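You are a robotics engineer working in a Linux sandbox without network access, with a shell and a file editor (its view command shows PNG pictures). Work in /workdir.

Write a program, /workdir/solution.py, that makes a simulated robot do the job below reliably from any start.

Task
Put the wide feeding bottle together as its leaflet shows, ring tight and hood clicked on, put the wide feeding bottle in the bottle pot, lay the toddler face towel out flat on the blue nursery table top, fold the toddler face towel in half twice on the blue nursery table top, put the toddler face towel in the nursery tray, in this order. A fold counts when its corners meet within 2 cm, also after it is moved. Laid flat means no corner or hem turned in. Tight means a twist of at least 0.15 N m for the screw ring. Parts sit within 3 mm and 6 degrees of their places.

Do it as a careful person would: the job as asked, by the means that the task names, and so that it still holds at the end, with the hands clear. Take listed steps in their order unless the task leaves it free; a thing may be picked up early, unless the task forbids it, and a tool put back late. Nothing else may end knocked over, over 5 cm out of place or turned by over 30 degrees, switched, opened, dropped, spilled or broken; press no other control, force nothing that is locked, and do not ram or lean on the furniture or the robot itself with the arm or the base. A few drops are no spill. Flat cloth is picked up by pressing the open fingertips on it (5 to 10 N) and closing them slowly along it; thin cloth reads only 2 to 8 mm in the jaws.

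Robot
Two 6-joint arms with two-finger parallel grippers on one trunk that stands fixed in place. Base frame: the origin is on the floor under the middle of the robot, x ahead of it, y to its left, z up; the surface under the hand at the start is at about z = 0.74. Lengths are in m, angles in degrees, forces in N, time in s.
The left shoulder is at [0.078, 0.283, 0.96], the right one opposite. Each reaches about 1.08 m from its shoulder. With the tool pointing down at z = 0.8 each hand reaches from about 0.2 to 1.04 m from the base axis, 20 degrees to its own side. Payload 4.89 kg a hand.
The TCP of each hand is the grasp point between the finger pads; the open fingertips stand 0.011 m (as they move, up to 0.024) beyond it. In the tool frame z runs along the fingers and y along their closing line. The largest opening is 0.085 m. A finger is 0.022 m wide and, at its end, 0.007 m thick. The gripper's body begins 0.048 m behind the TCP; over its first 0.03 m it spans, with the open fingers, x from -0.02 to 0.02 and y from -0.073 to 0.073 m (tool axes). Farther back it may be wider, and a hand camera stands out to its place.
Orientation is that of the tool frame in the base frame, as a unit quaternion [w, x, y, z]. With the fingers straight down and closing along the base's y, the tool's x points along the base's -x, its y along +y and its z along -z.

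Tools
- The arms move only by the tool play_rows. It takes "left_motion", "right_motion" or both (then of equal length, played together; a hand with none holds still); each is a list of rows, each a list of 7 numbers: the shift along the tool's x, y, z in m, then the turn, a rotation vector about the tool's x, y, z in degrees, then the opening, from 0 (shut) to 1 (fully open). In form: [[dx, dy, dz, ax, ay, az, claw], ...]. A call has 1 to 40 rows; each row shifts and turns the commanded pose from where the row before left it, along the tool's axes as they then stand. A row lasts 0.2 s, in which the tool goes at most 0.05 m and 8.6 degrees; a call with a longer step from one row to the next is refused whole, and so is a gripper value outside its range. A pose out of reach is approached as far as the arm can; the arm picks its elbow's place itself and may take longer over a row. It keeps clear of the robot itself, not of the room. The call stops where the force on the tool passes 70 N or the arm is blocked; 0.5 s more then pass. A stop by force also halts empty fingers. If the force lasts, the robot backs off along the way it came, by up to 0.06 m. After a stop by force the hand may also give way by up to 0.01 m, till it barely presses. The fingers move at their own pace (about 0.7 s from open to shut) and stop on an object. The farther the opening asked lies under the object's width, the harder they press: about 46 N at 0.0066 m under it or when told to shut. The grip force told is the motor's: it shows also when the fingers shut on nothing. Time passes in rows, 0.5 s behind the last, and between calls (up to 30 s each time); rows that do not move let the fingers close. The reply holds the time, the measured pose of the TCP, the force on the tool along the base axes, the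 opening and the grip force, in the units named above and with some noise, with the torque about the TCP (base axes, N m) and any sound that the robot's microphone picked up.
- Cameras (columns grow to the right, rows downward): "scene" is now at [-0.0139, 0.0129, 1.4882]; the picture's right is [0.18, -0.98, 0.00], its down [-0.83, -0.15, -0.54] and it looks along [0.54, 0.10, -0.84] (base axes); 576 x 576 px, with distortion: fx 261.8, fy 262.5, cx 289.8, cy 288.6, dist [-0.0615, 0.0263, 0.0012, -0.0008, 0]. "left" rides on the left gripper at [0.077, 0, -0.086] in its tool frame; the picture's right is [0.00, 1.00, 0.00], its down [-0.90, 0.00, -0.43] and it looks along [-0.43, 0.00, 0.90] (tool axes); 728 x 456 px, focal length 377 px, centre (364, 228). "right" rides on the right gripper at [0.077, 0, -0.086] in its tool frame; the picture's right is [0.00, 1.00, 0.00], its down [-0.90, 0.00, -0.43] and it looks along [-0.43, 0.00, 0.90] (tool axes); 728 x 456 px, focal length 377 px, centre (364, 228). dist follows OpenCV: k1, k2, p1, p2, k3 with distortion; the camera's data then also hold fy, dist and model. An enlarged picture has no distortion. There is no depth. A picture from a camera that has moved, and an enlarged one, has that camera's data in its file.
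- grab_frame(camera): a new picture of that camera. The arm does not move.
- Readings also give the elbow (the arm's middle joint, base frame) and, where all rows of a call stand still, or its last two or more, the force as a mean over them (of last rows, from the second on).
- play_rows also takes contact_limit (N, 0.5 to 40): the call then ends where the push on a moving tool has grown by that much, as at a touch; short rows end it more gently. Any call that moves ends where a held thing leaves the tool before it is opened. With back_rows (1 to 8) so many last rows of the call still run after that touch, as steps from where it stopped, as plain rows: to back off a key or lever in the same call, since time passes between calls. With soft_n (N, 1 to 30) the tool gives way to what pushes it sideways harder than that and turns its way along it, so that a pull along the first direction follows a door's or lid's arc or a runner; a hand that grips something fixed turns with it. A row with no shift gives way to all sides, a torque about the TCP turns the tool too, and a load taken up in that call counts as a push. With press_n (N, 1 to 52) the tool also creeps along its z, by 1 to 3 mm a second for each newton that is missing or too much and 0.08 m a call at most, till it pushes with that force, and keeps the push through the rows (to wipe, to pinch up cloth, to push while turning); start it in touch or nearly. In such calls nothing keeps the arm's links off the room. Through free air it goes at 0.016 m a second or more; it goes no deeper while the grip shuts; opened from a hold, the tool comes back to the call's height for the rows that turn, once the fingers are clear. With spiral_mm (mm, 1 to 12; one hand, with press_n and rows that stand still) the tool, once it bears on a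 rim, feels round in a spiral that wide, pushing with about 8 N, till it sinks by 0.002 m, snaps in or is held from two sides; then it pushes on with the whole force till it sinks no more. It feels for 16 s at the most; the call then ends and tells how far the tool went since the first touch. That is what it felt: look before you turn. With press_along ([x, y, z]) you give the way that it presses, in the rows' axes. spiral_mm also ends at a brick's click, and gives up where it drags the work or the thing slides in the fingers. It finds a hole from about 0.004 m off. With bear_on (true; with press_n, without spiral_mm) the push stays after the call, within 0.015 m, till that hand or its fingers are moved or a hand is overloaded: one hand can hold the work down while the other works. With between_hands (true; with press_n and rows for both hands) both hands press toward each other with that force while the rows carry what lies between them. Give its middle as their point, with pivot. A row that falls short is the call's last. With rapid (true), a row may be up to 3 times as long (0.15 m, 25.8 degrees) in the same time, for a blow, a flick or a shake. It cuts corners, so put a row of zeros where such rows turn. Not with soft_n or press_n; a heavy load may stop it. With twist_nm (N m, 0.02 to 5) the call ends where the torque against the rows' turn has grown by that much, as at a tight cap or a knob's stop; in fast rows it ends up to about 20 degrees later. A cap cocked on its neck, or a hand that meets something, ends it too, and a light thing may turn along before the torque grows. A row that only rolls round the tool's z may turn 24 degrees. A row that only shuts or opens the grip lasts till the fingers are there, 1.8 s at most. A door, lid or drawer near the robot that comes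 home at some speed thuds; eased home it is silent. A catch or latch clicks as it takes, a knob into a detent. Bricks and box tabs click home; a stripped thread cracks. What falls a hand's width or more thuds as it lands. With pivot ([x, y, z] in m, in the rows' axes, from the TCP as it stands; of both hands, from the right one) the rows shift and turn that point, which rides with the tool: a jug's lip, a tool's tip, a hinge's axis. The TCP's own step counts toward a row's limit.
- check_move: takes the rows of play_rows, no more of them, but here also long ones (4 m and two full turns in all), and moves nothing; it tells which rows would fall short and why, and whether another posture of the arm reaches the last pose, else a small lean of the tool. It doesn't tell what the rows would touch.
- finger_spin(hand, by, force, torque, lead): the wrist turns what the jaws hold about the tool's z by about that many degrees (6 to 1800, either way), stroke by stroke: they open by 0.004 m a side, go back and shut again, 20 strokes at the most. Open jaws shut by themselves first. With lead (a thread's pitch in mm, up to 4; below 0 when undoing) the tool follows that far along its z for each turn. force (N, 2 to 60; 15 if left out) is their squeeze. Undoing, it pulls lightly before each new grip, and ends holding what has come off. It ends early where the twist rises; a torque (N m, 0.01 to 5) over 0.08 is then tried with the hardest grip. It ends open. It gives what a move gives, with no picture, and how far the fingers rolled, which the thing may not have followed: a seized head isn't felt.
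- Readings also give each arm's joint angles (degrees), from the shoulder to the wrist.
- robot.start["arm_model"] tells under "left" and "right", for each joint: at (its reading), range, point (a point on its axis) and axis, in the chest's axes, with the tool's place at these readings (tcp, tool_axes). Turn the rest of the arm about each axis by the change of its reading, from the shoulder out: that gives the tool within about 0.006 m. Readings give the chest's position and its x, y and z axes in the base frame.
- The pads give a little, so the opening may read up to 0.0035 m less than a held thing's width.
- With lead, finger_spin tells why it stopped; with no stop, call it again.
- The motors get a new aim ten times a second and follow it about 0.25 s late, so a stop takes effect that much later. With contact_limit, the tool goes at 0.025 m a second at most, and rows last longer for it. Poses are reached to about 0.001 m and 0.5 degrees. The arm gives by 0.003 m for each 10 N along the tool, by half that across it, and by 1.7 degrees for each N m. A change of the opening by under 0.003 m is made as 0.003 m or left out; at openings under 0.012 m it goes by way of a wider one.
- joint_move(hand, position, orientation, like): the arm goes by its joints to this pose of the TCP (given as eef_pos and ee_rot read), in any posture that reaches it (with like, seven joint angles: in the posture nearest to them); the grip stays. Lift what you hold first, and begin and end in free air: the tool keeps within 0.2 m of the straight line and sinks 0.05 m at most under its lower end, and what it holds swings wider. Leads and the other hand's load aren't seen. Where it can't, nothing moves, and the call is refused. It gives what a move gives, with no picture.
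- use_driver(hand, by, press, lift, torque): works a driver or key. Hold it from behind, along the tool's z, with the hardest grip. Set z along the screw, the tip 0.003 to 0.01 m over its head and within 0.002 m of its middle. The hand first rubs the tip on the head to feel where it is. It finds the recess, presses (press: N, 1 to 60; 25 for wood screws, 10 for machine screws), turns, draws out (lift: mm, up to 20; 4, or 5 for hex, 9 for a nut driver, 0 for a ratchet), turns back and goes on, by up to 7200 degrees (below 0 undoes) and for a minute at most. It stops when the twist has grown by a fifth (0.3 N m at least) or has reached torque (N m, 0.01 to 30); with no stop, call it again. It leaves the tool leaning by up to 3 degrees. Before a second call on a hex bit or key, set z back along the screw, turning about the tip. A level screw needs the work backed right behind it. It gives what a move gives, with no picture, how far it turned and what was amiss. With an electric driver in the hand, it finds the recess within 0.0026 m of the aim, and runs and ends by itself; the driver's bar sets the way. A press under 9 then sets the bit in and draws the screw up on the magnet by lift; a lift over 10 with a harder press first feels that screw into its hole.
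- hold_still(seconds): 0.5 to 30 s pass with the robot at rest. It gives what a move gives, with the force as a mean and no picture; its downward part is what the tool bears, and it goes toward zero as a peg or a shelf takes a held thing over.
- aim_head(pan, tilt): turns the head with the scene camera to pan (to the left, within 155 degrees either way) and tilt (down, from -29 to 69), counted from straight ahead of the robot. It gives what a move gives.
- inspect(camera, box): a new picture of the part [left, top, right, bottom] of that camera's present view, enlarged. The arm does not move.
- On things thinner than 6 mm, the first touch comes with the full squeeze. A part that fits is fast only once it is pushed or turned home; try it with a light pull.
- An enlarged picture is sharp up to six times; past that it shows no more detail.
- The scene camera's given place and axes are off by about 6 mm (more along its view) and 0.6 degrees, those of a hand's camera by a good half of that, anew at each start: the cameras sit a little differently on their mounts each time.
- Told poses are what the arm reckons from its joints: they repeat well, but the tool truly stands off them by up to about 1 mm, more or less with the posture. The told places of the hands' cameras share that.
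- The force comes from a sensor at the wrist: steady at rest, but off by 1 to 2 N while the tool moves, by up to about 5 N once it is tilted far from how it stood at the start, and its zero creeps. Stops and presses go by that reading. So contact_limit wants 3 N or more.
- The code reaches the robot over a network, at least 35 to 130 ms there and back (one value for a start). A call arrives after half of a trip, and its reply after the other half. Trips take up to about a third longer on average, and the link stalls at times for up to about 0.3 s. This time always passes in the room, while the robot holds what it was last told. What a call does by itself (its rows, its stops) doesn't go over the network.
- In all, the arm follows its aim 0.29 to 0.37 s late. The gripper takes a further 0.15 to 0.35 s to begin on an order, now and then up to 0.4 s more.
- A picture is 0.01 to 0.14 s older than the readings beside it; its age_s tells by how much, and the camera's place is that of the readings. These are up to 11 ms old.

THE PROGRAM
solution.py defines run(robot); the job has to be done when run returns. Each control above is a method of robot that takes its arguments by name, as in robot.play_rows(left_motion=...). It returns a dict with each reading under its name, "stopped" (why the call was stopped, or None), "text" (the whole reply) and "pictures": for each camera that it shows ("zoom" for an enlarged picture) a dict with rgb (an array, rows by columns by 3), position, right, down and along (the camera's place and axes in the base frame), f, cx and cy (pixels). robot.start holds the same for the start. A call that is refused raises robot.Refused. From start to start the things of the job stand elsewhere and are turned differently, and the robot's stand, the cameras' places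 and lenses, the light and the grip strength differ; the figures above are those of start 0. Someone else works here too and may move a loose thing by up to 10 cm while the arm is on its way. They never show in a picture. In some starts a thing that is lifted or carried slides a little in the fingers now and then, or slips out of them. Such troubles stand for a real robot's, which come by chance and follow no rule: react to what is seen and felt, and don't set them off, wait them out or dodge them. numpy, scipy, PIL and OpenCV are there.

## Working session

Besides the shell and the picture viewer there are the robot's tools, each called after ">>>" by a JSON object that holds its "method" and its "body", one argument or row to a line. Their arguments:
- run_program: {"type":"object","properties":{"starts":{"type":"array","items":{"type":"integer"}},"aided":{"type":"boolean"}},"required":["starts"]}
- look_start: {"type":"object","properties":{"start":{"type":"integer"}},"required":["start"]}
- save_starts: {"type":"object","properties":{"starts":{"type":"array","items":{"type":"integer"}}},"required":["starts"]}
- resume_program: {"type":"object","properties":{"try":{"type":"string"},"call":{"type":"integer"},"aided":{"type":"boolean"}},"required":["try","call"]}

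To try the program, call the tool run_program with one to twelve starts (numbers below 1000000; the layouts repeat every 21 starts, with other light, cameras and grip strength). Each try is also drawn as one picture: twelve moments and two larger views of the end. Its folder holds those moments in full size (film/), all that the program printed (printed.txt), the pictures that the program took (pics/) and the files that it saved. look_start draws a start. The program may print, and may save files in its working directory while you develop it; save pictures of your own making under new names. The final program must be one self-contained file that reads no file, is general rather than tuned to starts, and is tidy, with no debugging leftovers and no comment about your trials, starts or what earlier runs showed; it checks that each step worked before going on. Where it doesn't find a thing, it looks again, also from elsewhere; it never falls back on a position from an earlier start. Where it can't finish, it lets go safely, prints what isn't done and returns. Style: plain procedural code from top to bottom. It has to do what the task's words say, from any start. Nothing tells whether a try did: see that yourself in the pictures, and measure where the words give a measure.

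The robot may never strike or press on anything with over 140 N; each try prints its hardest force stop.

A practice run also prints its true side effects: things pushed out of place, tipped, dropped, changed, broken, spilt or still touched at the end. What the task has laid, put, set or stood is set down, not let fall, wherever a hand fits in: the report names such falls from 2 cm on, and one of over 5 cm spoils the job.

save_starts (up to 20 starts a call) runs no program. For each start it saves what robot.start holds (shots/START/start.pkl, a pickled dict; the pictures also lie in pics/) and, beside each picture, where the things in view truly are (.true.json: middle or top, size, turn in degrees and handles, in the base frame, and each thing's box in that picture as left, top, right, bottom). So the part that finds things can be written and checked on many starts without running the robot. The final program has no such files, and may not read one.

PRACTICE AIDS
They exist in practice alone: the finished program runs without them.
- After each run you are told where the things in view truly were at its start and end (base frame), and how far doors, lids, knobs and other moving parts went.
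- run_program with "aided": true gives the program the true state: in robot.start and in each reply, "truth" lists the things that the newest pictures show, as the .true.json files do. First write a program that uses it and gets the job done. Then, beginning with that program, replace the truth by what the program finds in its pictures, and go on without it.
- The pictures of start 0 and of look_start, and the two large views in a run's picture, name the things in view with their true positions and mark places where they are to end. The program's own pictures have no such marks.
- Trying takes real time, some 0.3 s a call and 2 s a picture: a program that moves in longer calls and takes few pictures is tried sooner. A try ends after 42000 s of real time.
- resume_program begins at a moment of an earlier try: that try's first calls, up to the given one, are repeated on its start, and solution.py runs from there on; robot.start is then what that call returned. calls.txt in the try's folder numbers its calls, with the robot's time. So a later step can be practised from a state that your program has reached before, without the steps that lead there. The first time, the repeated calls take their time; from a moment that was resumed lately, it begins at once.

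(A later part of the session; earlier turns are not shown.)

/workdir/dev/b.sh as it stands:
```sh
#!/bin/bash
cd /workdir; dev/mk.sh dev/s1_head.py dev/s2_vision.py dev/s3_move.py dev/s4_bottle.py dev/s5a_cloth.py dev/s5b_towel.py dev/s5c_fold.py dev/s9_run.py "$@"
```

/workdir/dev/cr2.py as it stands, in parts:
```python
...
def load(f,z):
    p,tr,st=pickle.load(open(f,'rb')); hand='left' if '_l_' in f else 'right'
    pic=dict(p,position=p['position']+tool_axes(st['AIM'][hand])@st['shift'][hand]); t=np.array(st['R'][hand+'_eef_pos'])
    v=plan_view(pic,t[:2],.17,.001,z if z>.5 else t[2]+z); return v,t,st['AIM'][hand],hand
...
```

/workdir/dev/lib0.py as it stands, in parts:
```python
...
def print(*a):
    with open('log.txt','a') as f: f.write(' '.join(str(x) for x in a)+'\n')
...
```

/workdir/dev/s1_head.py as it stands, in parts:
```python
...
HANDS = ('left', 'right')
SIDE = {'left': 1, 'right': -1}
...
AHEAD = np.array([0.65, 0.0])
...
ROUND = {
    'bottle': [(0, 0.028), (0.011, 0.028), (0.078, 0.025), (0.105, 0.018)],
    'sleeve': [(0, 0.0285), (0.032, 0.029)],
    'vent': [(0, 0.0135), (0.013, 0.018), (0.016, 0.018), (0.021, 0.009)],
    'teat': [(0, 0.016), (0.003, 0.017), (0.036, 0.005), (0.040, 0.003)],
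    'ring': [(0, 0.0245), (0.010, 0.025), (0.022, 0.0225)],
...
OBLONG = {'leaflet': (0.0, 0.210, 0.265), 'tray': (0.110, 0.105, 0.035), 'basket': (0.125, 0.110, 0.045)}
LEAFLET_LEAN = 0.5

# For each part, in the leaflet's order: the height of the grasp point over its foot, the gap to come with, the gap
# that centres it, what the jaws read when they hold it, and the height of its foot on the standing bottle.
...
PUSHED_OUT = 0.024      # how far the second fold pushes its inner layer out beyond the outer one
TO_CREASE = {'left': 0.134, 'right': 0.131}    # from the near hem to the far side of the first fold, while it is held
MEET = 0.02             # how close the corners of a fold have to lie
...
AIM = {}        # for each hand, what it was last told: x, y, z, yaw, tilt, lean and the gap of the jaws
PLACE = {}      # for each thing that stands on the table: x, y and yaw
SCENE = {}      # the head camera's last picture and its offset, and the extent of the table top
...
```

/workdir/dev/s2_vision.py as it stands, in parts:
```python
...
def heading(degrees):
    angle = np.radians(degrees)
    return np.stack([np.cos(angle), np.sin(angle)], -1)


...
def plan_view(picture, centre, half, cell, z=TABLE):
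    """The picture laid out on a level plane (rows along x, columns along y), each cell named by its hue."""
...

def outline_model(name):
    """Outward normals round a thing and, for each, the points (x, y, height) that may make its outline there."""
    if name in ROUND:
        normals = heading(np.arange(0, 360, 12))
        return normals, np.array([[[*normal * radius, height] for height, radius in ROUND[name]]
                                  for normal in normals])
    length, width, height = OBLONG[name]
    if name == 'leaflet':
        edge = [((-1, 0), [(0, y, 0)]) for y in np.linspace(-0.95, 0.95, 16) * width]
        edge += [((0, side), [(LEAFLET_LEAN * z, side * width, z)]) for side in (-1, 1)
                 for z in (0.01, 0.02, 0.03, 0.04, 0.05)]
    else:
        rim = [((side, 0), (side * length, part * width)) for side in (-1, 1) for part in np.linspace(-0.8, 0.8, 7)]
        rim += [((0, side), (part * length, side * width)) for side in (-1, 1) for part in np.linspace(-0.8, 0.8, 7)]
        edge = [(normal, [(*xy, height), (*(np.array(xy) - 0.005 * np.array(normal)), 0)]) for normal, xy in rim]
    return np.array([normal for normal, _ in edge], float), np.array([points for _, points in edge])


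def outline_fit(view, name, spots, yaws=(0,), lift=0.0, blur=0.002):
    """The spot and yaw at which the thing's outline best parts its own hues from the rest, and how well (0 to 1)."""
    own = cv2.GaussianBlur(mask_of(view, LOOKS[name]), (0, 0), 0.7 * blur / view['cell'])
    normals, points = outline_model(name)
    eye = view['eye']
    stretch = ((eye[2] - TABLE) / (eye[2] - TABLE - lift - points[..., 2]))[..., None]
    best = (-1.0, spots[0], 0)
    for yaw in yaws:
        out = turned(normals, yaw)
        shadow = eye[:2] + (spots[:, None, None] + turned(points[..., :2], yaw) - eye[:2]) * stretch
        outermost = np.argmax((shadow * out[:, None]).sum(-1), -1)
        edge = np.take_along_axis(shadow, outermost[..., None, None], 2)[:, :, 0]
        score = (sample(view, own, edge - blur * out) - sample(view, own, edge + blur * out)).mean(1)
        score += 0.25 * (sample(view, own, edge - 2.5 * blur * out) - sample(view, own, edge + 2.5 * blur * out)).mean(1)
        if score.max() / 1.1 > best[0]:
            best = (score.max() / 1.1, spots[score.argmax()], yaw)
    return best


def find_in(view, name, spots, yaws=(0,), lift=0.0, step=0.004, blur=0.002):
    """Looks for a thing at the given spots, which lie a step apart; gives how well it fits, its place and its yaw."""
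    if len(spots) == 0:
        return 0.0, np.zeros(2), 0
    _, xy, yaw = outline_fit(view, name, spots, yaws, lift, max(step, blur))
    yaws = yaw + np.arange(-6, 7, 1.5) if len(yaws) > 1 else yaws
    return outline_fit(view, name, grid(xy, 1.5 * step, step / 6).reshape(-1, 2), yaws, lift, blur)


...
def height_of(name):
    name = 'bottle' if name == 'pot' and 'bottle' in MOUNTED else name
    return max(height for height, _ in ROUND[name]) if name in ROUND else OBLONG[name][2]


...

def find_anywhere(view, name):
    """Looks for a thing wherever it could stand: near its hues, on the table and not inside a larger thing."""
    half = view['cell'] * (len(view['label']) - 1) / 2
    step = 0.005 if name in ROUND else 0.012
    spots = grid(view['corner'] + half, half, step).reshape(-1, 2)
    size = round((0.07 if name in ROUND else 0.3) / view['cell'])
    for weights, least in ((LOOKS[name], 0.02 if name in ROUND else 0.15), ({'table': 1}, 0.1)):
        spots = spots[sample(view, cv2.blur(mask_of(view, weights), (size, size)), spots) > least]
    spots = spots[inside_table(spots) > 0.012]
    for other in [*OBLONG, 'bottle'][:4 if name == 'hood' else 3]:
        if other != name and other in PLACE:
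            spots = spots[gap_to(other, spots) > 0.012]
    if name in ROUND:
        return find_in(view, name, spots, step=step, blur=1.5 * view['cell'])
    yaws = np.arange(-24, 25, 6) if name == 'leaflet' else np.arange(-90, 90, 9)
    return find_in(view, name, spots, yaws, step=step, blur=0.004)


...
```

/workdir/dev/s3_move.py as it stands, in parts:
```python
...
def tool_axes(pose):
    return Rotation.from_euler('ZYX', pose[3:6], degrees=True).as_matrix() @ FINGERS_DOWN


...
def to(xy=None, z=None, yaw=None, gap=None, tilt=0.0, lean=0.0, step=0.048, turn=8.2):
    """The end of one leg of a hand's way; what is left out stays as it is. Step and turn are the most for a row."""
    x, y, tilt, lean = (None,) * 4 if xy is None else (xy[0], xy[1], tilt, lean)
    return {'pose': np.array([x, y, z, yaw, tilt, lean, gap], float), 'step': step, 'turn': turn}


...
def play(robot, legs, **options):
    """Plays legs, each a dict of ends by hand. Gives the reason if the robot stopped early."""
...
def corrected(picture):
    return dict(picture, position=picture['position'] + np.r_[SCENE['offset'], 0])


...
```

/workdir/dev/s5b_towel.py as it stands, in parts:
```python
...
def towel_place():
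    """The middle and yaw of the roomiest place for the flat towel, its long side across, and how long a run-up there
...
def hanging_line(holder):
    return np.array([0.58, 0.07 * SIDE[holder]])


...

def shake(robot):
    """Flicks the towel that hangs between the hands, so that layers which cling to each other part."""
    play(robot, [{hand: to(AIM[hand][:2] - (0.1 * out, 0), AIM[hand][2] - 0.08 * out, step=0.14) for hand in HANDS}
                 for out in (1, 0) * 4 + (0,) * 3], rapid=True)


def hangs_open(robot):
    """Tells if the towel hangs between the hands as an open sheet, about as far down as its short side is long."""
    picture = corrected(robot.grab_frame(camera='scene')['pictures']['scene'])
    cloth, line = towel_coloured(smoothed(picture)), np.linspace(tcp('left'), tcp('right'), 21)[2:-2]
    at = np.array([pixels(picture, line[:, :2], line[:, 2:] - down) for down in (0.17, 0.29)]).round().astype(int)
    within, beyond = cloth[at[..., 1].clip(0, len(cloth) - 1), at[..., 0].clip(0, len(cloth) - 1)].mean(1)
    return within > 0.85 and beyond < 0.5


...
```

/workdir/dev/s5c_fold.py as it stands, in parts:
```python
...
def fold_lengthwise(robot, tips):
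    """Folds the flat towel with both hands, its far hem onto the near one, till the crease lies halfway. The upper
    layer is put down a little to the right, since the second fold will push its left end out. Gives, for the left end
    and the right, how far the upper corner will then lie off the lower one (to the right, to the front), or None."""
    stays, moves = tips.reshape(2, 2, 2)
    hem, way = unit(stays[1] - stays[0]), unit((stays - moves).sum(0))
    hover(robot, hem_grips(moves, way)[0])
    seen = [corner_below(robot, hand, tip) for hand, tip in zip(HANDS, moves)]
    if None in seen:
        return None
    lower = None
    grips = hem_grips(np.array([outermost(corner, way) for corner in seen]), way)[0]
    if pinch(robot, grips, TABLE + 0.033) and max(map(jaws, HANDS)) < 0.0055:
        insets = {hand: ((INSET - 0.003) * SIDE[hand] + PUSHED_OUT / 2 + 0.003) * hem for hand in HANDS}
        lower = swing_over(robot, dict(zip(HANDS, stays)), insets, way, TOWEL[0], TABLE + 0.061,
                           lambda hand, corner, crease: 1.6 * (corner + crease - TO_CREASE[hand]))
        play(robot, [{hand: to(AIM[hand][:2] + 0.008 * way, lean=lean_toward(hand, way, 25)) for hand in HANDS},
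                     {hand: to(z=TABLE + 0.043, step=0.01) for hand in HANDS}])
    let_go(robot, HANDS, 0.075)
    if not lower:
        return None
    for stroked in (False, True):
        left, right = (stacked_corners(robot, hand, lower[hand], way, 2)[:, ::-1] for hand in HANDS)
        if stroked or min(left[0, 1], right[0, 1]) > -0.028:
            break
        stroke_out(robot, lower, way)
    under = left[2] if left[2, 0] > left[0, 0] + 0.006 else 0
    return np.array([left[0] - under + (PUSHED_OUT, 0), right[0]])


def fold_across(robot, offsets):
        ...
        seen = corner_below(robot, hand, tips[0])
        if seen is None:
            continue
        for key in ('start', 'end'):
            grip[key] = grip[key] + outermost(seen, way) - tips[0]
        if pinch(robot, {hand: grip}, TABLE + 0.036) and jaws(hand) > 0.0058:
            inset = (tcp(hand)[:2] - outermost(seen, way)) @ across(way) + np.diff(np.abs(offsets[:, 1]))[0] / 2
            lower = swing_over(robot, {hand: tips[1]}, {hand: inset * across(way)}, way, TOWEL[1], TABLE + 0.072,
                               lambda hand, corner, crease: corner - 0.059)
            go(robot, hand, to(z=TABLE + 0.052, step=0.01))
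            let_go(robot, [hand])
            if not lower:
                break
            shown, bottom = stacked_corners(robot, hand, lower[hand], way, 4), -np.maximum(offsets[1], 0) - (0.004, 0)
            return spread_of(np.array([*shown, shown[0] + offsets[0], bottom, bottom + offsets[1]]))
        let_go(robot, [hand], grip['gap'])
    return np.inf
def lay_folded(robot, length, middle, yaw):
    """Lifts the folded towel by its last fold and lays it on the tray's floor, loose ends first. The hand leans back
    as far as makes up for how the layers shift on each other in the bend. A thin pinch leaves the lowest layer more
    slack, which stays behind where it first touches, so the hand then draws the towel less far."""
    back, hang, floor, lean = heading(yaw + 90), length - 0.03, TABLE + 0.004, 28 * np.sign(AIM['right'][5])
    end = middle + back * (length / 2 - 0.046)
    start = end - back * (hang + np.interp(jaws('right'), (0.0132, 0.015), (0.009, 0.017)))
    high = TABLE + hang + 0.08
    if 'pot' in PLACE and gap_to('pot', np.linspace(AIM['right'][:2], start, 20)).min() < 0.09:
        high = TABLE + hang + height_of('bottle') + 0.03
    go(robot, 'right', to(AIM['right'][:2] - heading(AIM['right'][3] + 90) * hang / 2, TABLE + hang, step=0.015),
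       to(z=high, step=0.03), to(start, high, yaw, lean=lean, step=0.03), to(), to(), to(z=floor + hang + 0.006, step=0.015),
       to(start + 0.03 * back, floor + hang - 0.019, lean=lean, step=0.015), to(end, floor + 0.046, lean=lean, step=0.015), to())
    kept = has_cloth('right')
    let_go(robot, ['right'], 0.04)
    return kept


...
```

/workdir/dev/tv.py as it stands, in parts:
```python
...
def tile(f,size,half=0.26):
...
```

View /tmp/a.png

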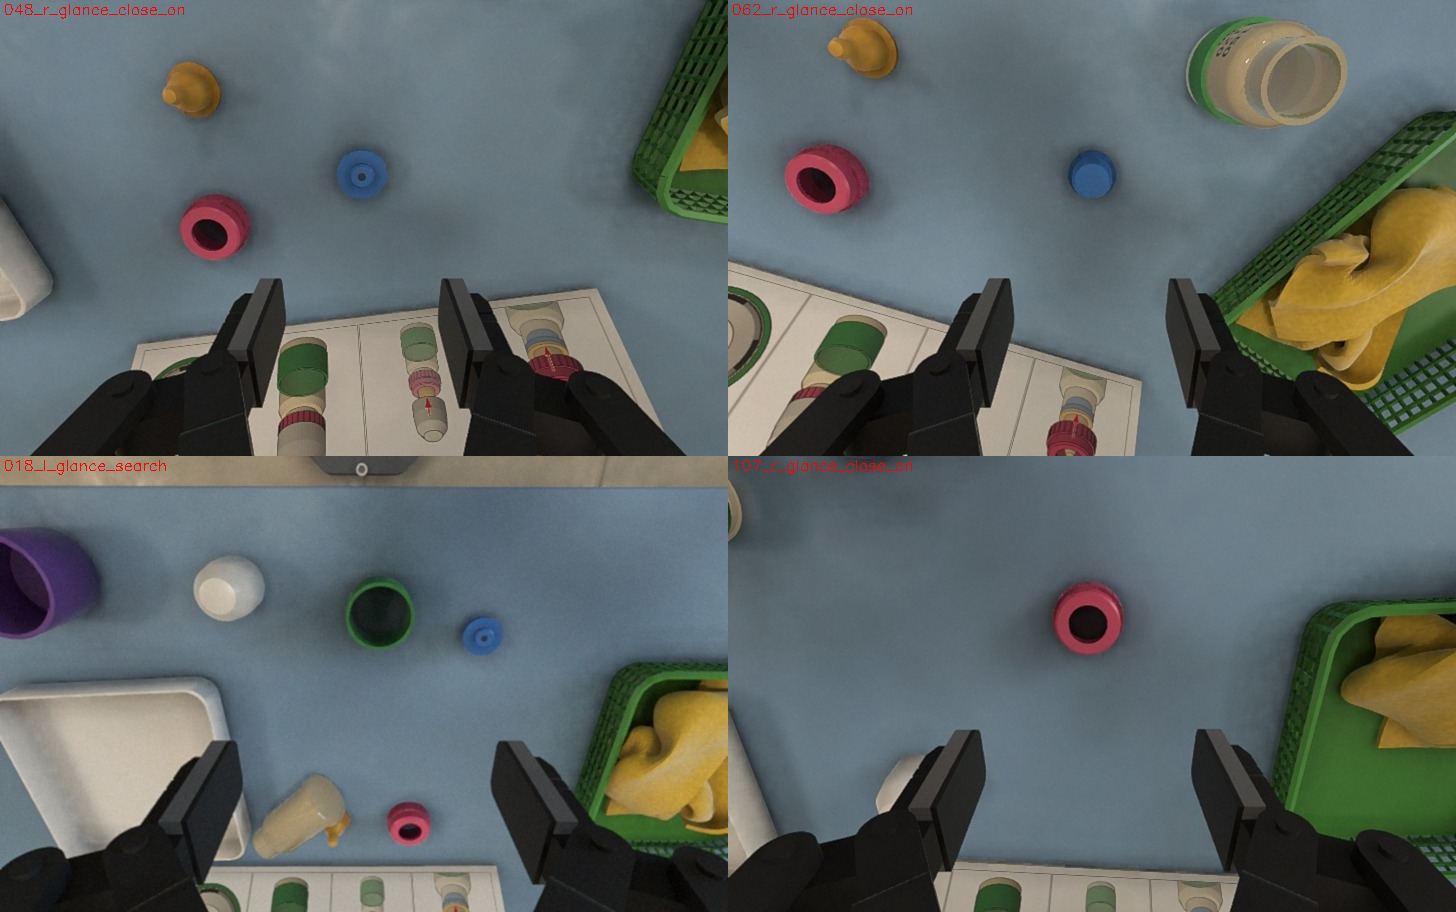

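```bash
cd /workdir && cp -r dev /tmp/dev_bak15a
python3 - <<'EOF'
def sub(f,a,b):
    s=open(f).read(); assert s.count(a)==1,(f,a,s.count(a)); open(f,'w').write(s.replace(a,b))
# ---- towel
f='dev/s1_head.py'
sub(f,"{'left': 0.134, 'right': 0.131} ","{'left': 0.134, 'right': 0.128} ")
sub(f,"LEAFLET_LEAN = 0.5\n","LEAFLET_LEAN = 0.5\nPOSES = ('standing', 'lying', 'inverted')\n")
f='dev/s5c_fold.py'
sub(f,"corner - 0.059)","corner - 0.060)")
sub(f,"28 * np.sign(AIM['right'][5])","18 * np.sign(AIM['right'][5])")
sub(f,"PUSHED_OUT / 2 + 0.003) * hem","PUSHED_OUT / 2 + 0.002) * hem")
f='dev/s5b_towel.py'
s=open(f).read()
i=s.index('def shake'); j=s.index('def hangs_open')
s=s[:i]+'''def see_saw(robot, upper, width):
    """Raises one of the two hands that hold the towel high over the other, so that what is draped over the hem between
    them falls off it."""
    lower = HANDS[upper == 'left']
    middle = (towel_place()[0] + hanging_line(upper)) / 2
    aside = np.array([0, 0.075 * SIDE[upper]])
    rise = np.sqrt(max(width ** 2 - 0.15 ** 2, 0))
    play(robot, [{upper: to(middle + aside, 0.98 + rise, -90 * SIDE[upper], step=0.04),
                  lower: to(middle - aside, 0.98, -90 * SIDE[lower], tilt=-25, step=0.04)}, {upper: to()}, {upper: to()}])
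    play(robot, [{hand: to(AIM[hand][:2] + (jog, 0), tilt=AIM[hand][4], step=0.1) for hand in HANDS}
                 for jog in (-0.05, 0.03, -0.05, 0, 0, 0)], rapid=True)


'''+s[j:]
open(f,'w').write(s)
# ---- vision
f='dev/s2_vision.py'
sub(f,'''def outline_model(name):
    """Outward normals round a thing and, for each, the points (x, y, height) that may make its outline there."""
    if name in ROUND:
        normals = heading(np.arange(0, 360, 12))
        return normals, np.array([[[*normal * radius, height] for height, radius in ROUND[name]]
                                  for normal in normals])
''','''def lying_circles(name):
    """Circles of points round a thing that lies on its side, its middle over the origin and its top toward x: those
    that span it, and five more in between."""
    top = height_of(name)
    hull = cv2.convexHull(np.float32([*ROUND[name], (0, 0), (top, 0)]))[:, 0].tolist()
    hull = np.array(sorted(point for point in hull if point[1] > 0))
    heights = np.r_[hull[:, 0], top * np.linspace(0.1, 0.9, 5)]
    radii = np.interp(heights, *hull.T)
    rims = radii[:, None, None] * heading(np.arange(0, 360, 30))
    circles = np.insert(rims, 0, heights[:, None] - top / 2, axis=2)
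    circles = circles @ Rotation.from_euler('y', np.arctan2(radii[-3] - radii[-4], top / 5)).as_matrix()
    return np.split(circles - (0, 0, circles[..., 2].min()), [len(hull)])


def outline_model(name, pose):
    """Outward normals round a thing and, for each, the points (x, y, height) that may make its outline there."""
    normals = heading(np.arange(0, 360, 12))
    if pose == 'lying':
        spanning, between = lying_circles(name)
        edge = [(normal, np.concatenate(spanning)) for normal in normals]
        edge += [((0, side), np.tile(circle, (len(spanning), 1))) for side in (-1, 1) for circle in between]
    elif name in ROUND:
        top = height_of(name) * (pose == 'inverted')
        edge = [(normal, [(*normal * radius, abs(top - height)) for height, radius in ROUND[name]]) for normal in normals]
''')
sub(f,'''    length, width, height = OBLONG[name]
    if name == 'leaflet':
        edge = [((-1, 0)''','''    elif name == 'leaflet':
        width = OBLONG[name][1]
        edge = [((-1, 0)''')
sub(f,'''    else:
        rim = [((side, 0)''','''    else:
        length, width, height = OBLONG[name]
        rim = [((side, 0)''')
sub(f,"def outline_fit(view, name, spots, yaws=(0,), lift=0.0, blur=0.002):","def outline_fit(view, name, spots, yaws=(0,), lift=0.0, blur=0.002, pose='standing'):")
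sub(f,"outline_model(name)\n    eye","outline_model(name, pose)\n    eye")
sub(f,"lift=0.0, step=0.004, blur=0.002):","lift=0.0, step=0.004, blur=0.002, pose='standing'):")
sub(f,"lift, max(step, blur))","lift, max(step, blur), pose)")
sub(f,"yaws, lift, blur)\n","yaws, lift, blur, pose)\n")
sub(f,"def find_anywhere(view, name):","def find_anywhere(view, name, pose='standing'):")
sub(f,'''        return find_in(view, name, spots, step=step, blur=1.5 * view['cell'])
''','''        yaws = np.arange(0, 360, 15 if pose == 'lying' else 360)
        return find_in(view, name, spots, yaws, step=step, blur=1.5 * view['cell'], pose=pose)
''')
EOF
cat > dev/ps.py <<'EOF'
"""pose fits on saved hand pictures: ps.py name[,mounted..] files"""
import sys,pickle,time,numpy as np
src=''.join(open('/workdir/dev/'+f).read() for f in('s1_head.py','s2_vision.py','s3_move.py','s4_bottle.py')); exec(src)
LONG={'bottle':'wide feeding bottle','sleeve':'grip sleeve','vent':'air vent','teat':'amber teat','ring':'screw ring','hood':'teat hood'}
names=sys.argv[1].split(',')
for f in sys.argv[2:]:
    p,tr,st=pickle.load(open(f,'rb')); PLACE.clear(); PLACE.update(st['PLACE']); SCENE.update(edge=st['edge'],offset=st['offset'])
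    h={'l':'left','r':'right','s':None}[f.split('/')[-1][4]]
    if h: p=dict(p,position=p['position']+tool_axes(st['AIM'][h])@st['shift'][h]); v=plan_view(p,np.array(st['R'][h+'_eef_pos'][:2]),.22,.001)
    else: v=plan_view(corrected(p),AHEAD,.8,.002)
    for n in names:
        t=[q for q in tr or [] if q['name']==LONG[n] and 'centre' in q]
        if not t: continue
        t=t[0]; t0=time.time(); r=[find_anywhere(v,n,po) for po in POSES]
        print(f[5:24],n.ljust(6),'tilt %3.0f z%3.0f'%(t['tilt'],1000*t['centre'][2]-740),' | '.join('%.2f d%3.0f%s'%(x[0],1000*np.linalg.norm(x[1]-t['centre'][:2]),' y%3.0f'%x[2] if po=='lying' else '') for x,po in zip(r,POSES)),'%.0fs'%(time.time()-t0))
EOF
python3 dev/ps.py bottle,teat,ring,hood,sleeve,vent runs/038_start66/{013,016,018,020}*.pkl runs/038_start76/{048,059,062,071}*.pkl
```

```text
038_start66/013_s_s bottle tilt  92 z 26 0.37 d752 | 0.56 d  2 y314 | 0.28 d604 21s
038_start66/013_s_s teat   tilt   0 z 20 0.34 d 16 | 0.37 d 18 y144 | 0.34 d  6 1s
038_start66/013_s_s ring   tilt   0 z 11 0.96 d  2 | 0.98 d 14 y176 | 0.94 d  3 1s
038_start66/013_s_s hood   tilt   0 z 26 0.97 d  6 | 0.64 d 11 y -2 | 0.95 d  7 16s
038_start66/013_s_s sleeve tilt   0 z 16 0.80 d  2 | 0.75 d  5 y255 | 0.84 d  2 3s
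038_start66/013_s_s vent   tilt   0 z 10 0.91 d  3 | 0.91 d  2 y196 | 0.91 d  5 1s
038_start66/016_l_g bottle tilt  92 z 26 0.29 d 25 | 0.57 d  2 y315 | 0.25 d 33 3s
038_start66/016_l_g teat   tilt   0 z 20 0.96 d  0 | 0.56 d 10 y324 | 0.57 d 13 1s
038_start66/016_l_g ring   tilt   0 z 11 0.95 d  1 | 0.72 d  7 y144 | 0.94 d  2 1s
038_start66/016_l_g hood   tilt   0 z 26 0.19 d426 | 0.42 d244 y 54 | 0.19 d416 3s
038_start66/016_l_g sleeve tilt   0 z 16 0.00 d379 | 0.00 d379 y  0 | 0.00 d379 0s
038_start66/016_l_g vent   tilt   0 z 10 0.00 d415 | 0.00 d415 y  0 | 0.00 d415 0s
038_start66/018_l_g bottle tilt  92 z 26 0.16 d 45 | 0.35 d299 y182 | 0.28 d 34 3s
038_start66/018_l_g teat   tilt   0 z 20 0.00 d637 | 0.00 d637 y  0 | 0.00 d637 0s
038_start66/018_l_g ring   tilt   0 z 11 0.00 d636 | 0.00 d636 y  0 | 0.00 d636 0s
038_start66/018_l_g hood   tilt   0 z 26 0.92 d  5 | 0.51 d 14 y306 | 0.62 d  6 2s
038_start66/018_l_g sleeve tilt   0 z 16 0.96 d  1 | 0.49 d  4 y111 | 0.91 d  1 1s
038_start66/018_l_g vent   tilt   0 z 10 0.96 d  1 | 0.82 d  2 y192 | 0.95 d  3 1s
038_start66/020_l_g bottle tilt  92 z 26 0.09 d255 | 0.33 d338 y252 | 0.11 d271 1s
038_start66/020_l_g teat   tilt   0 z 20 0.00 d252 | 0.00 d252 y 39 | 0.00 d252 0s
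038_start66/020_l_g ring   tilt   0 z 11 0.69 d  1 | 0.63 d 12 y 84 | 0.66 d  2 1s
038_start66/020_l_g hood   tilt   0 z 26 0.22 d370 | 0.26 d375 y 69 | 0.18 d438 1s
038_start66/020_l_g sleeve tilt   0 z 16 0.17 d545 | 0.35 d243 y344 | 0.15 d540 1s
038_start66/020_l_g vent   tilt   0 z 10 0.00 d415 | 0.00 d415 y  0 | 0.00 d415 0s
038_start76/048_r_g bottle tilt   0 z 52 0.16 d331 | 0.26 d326 y 72 | 0.11 d305 2s
038_start76/048_r_g teat   tilt   0 z 20 0.95 d  3 | 0.58 d  5 y291 | 0.58 d 16 1s
038_start76/048_r_g ring   tilt   0 z 11 0.95 d  2 | 0.70 d 15 y134 | 0.91 d  5 1s
038_start76/048_r_g hood   tilt   0 z 26 0.25 d408 | 0.29 d413 y 66 | 0.21 d467 1s
038_start76/048_r_g sleeve tilt   0 z 27 0.06 d168 | 0.18 d167 y267 | 0.06 d168 0s
038_start76/048_r_g vent   tilt   0 z 10 0.96 d  1 | 0.76 d  1 y184 | 0.90 d  1 1s
038_start76/059_s_s bottle tilt   0 z 52 0.47 d 32 | 0.44 d 22 y 28 | 0.41 d 21 20s
038_start76/059_s_s teat   tilt   0 z 20 0.56 d  1 | 0.59 d  1 y  3 | 0.49 d 27 1s
038_start76/059_s_s ring   tilt   0 z 11 0.99 d  1 | 0.97 d 15 y180 | 0.96 d  4 1s
038_start76/059_s_s hood   tilt   0 z 26 0.82 d  2 | 0.76 d  3 y 10 | 0.93 d 11 15s
038_start76/059_s_s sleeve tilt   0 z 27 0.50 d  7 | 0.46 d  4 y 28 | 0.50 d  8 3s
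038_start76/059_s_s vent   tilt 180 z 10 0.92 d  4 | 0.90 d  6 y171 | 0.96 d  2 1s
038_start76/062_r_g bottle tilt   0 z 52 0.57 d  1 | 0.31 d  6 y111 | 0.23 d 13 4s
038_start76/062_r_g teat   tilt   0 z 20 0.96 d  3 | 0.77 d  4 y298 | 0.52 d 16 1s
038_start76/062_r_g ring   tilt   0 z 11 0.98 d  3 | 0.72 d 17 y159 | 0.92 d  5 1s
038_start76/062_r_g hood   tilt   0 z 26 0.45 d292 | 0.31 d289 y102 | 0.21 d423 2s
038_start76/062_r_g sleeve tilt   0 z 27 0.42 d  2 | 0.41 d103 y345 | 0.37 d  3 1s
038_start76/062_r_g vent   tilt 180 z 10 0.89 d  4 | 0.80 d  4 y225 | 0.97 d  2 1s
```

```bash
cd /workdir && wc -l dev/s*.py
```

```text
   82 dev/s1_head.py
  203 dev/s2_vision.py
  240 dev/s3_move.py
  484 dev/s4_bottle.py
  118 dev/s5a_cloth.py
  386 dev/s5b_towel.py
  200 dev/s5c_fold.py
   40 dev/s9_run.py
   13 dev/sheet.py
    9 dev/slide.py
 1775 total
```

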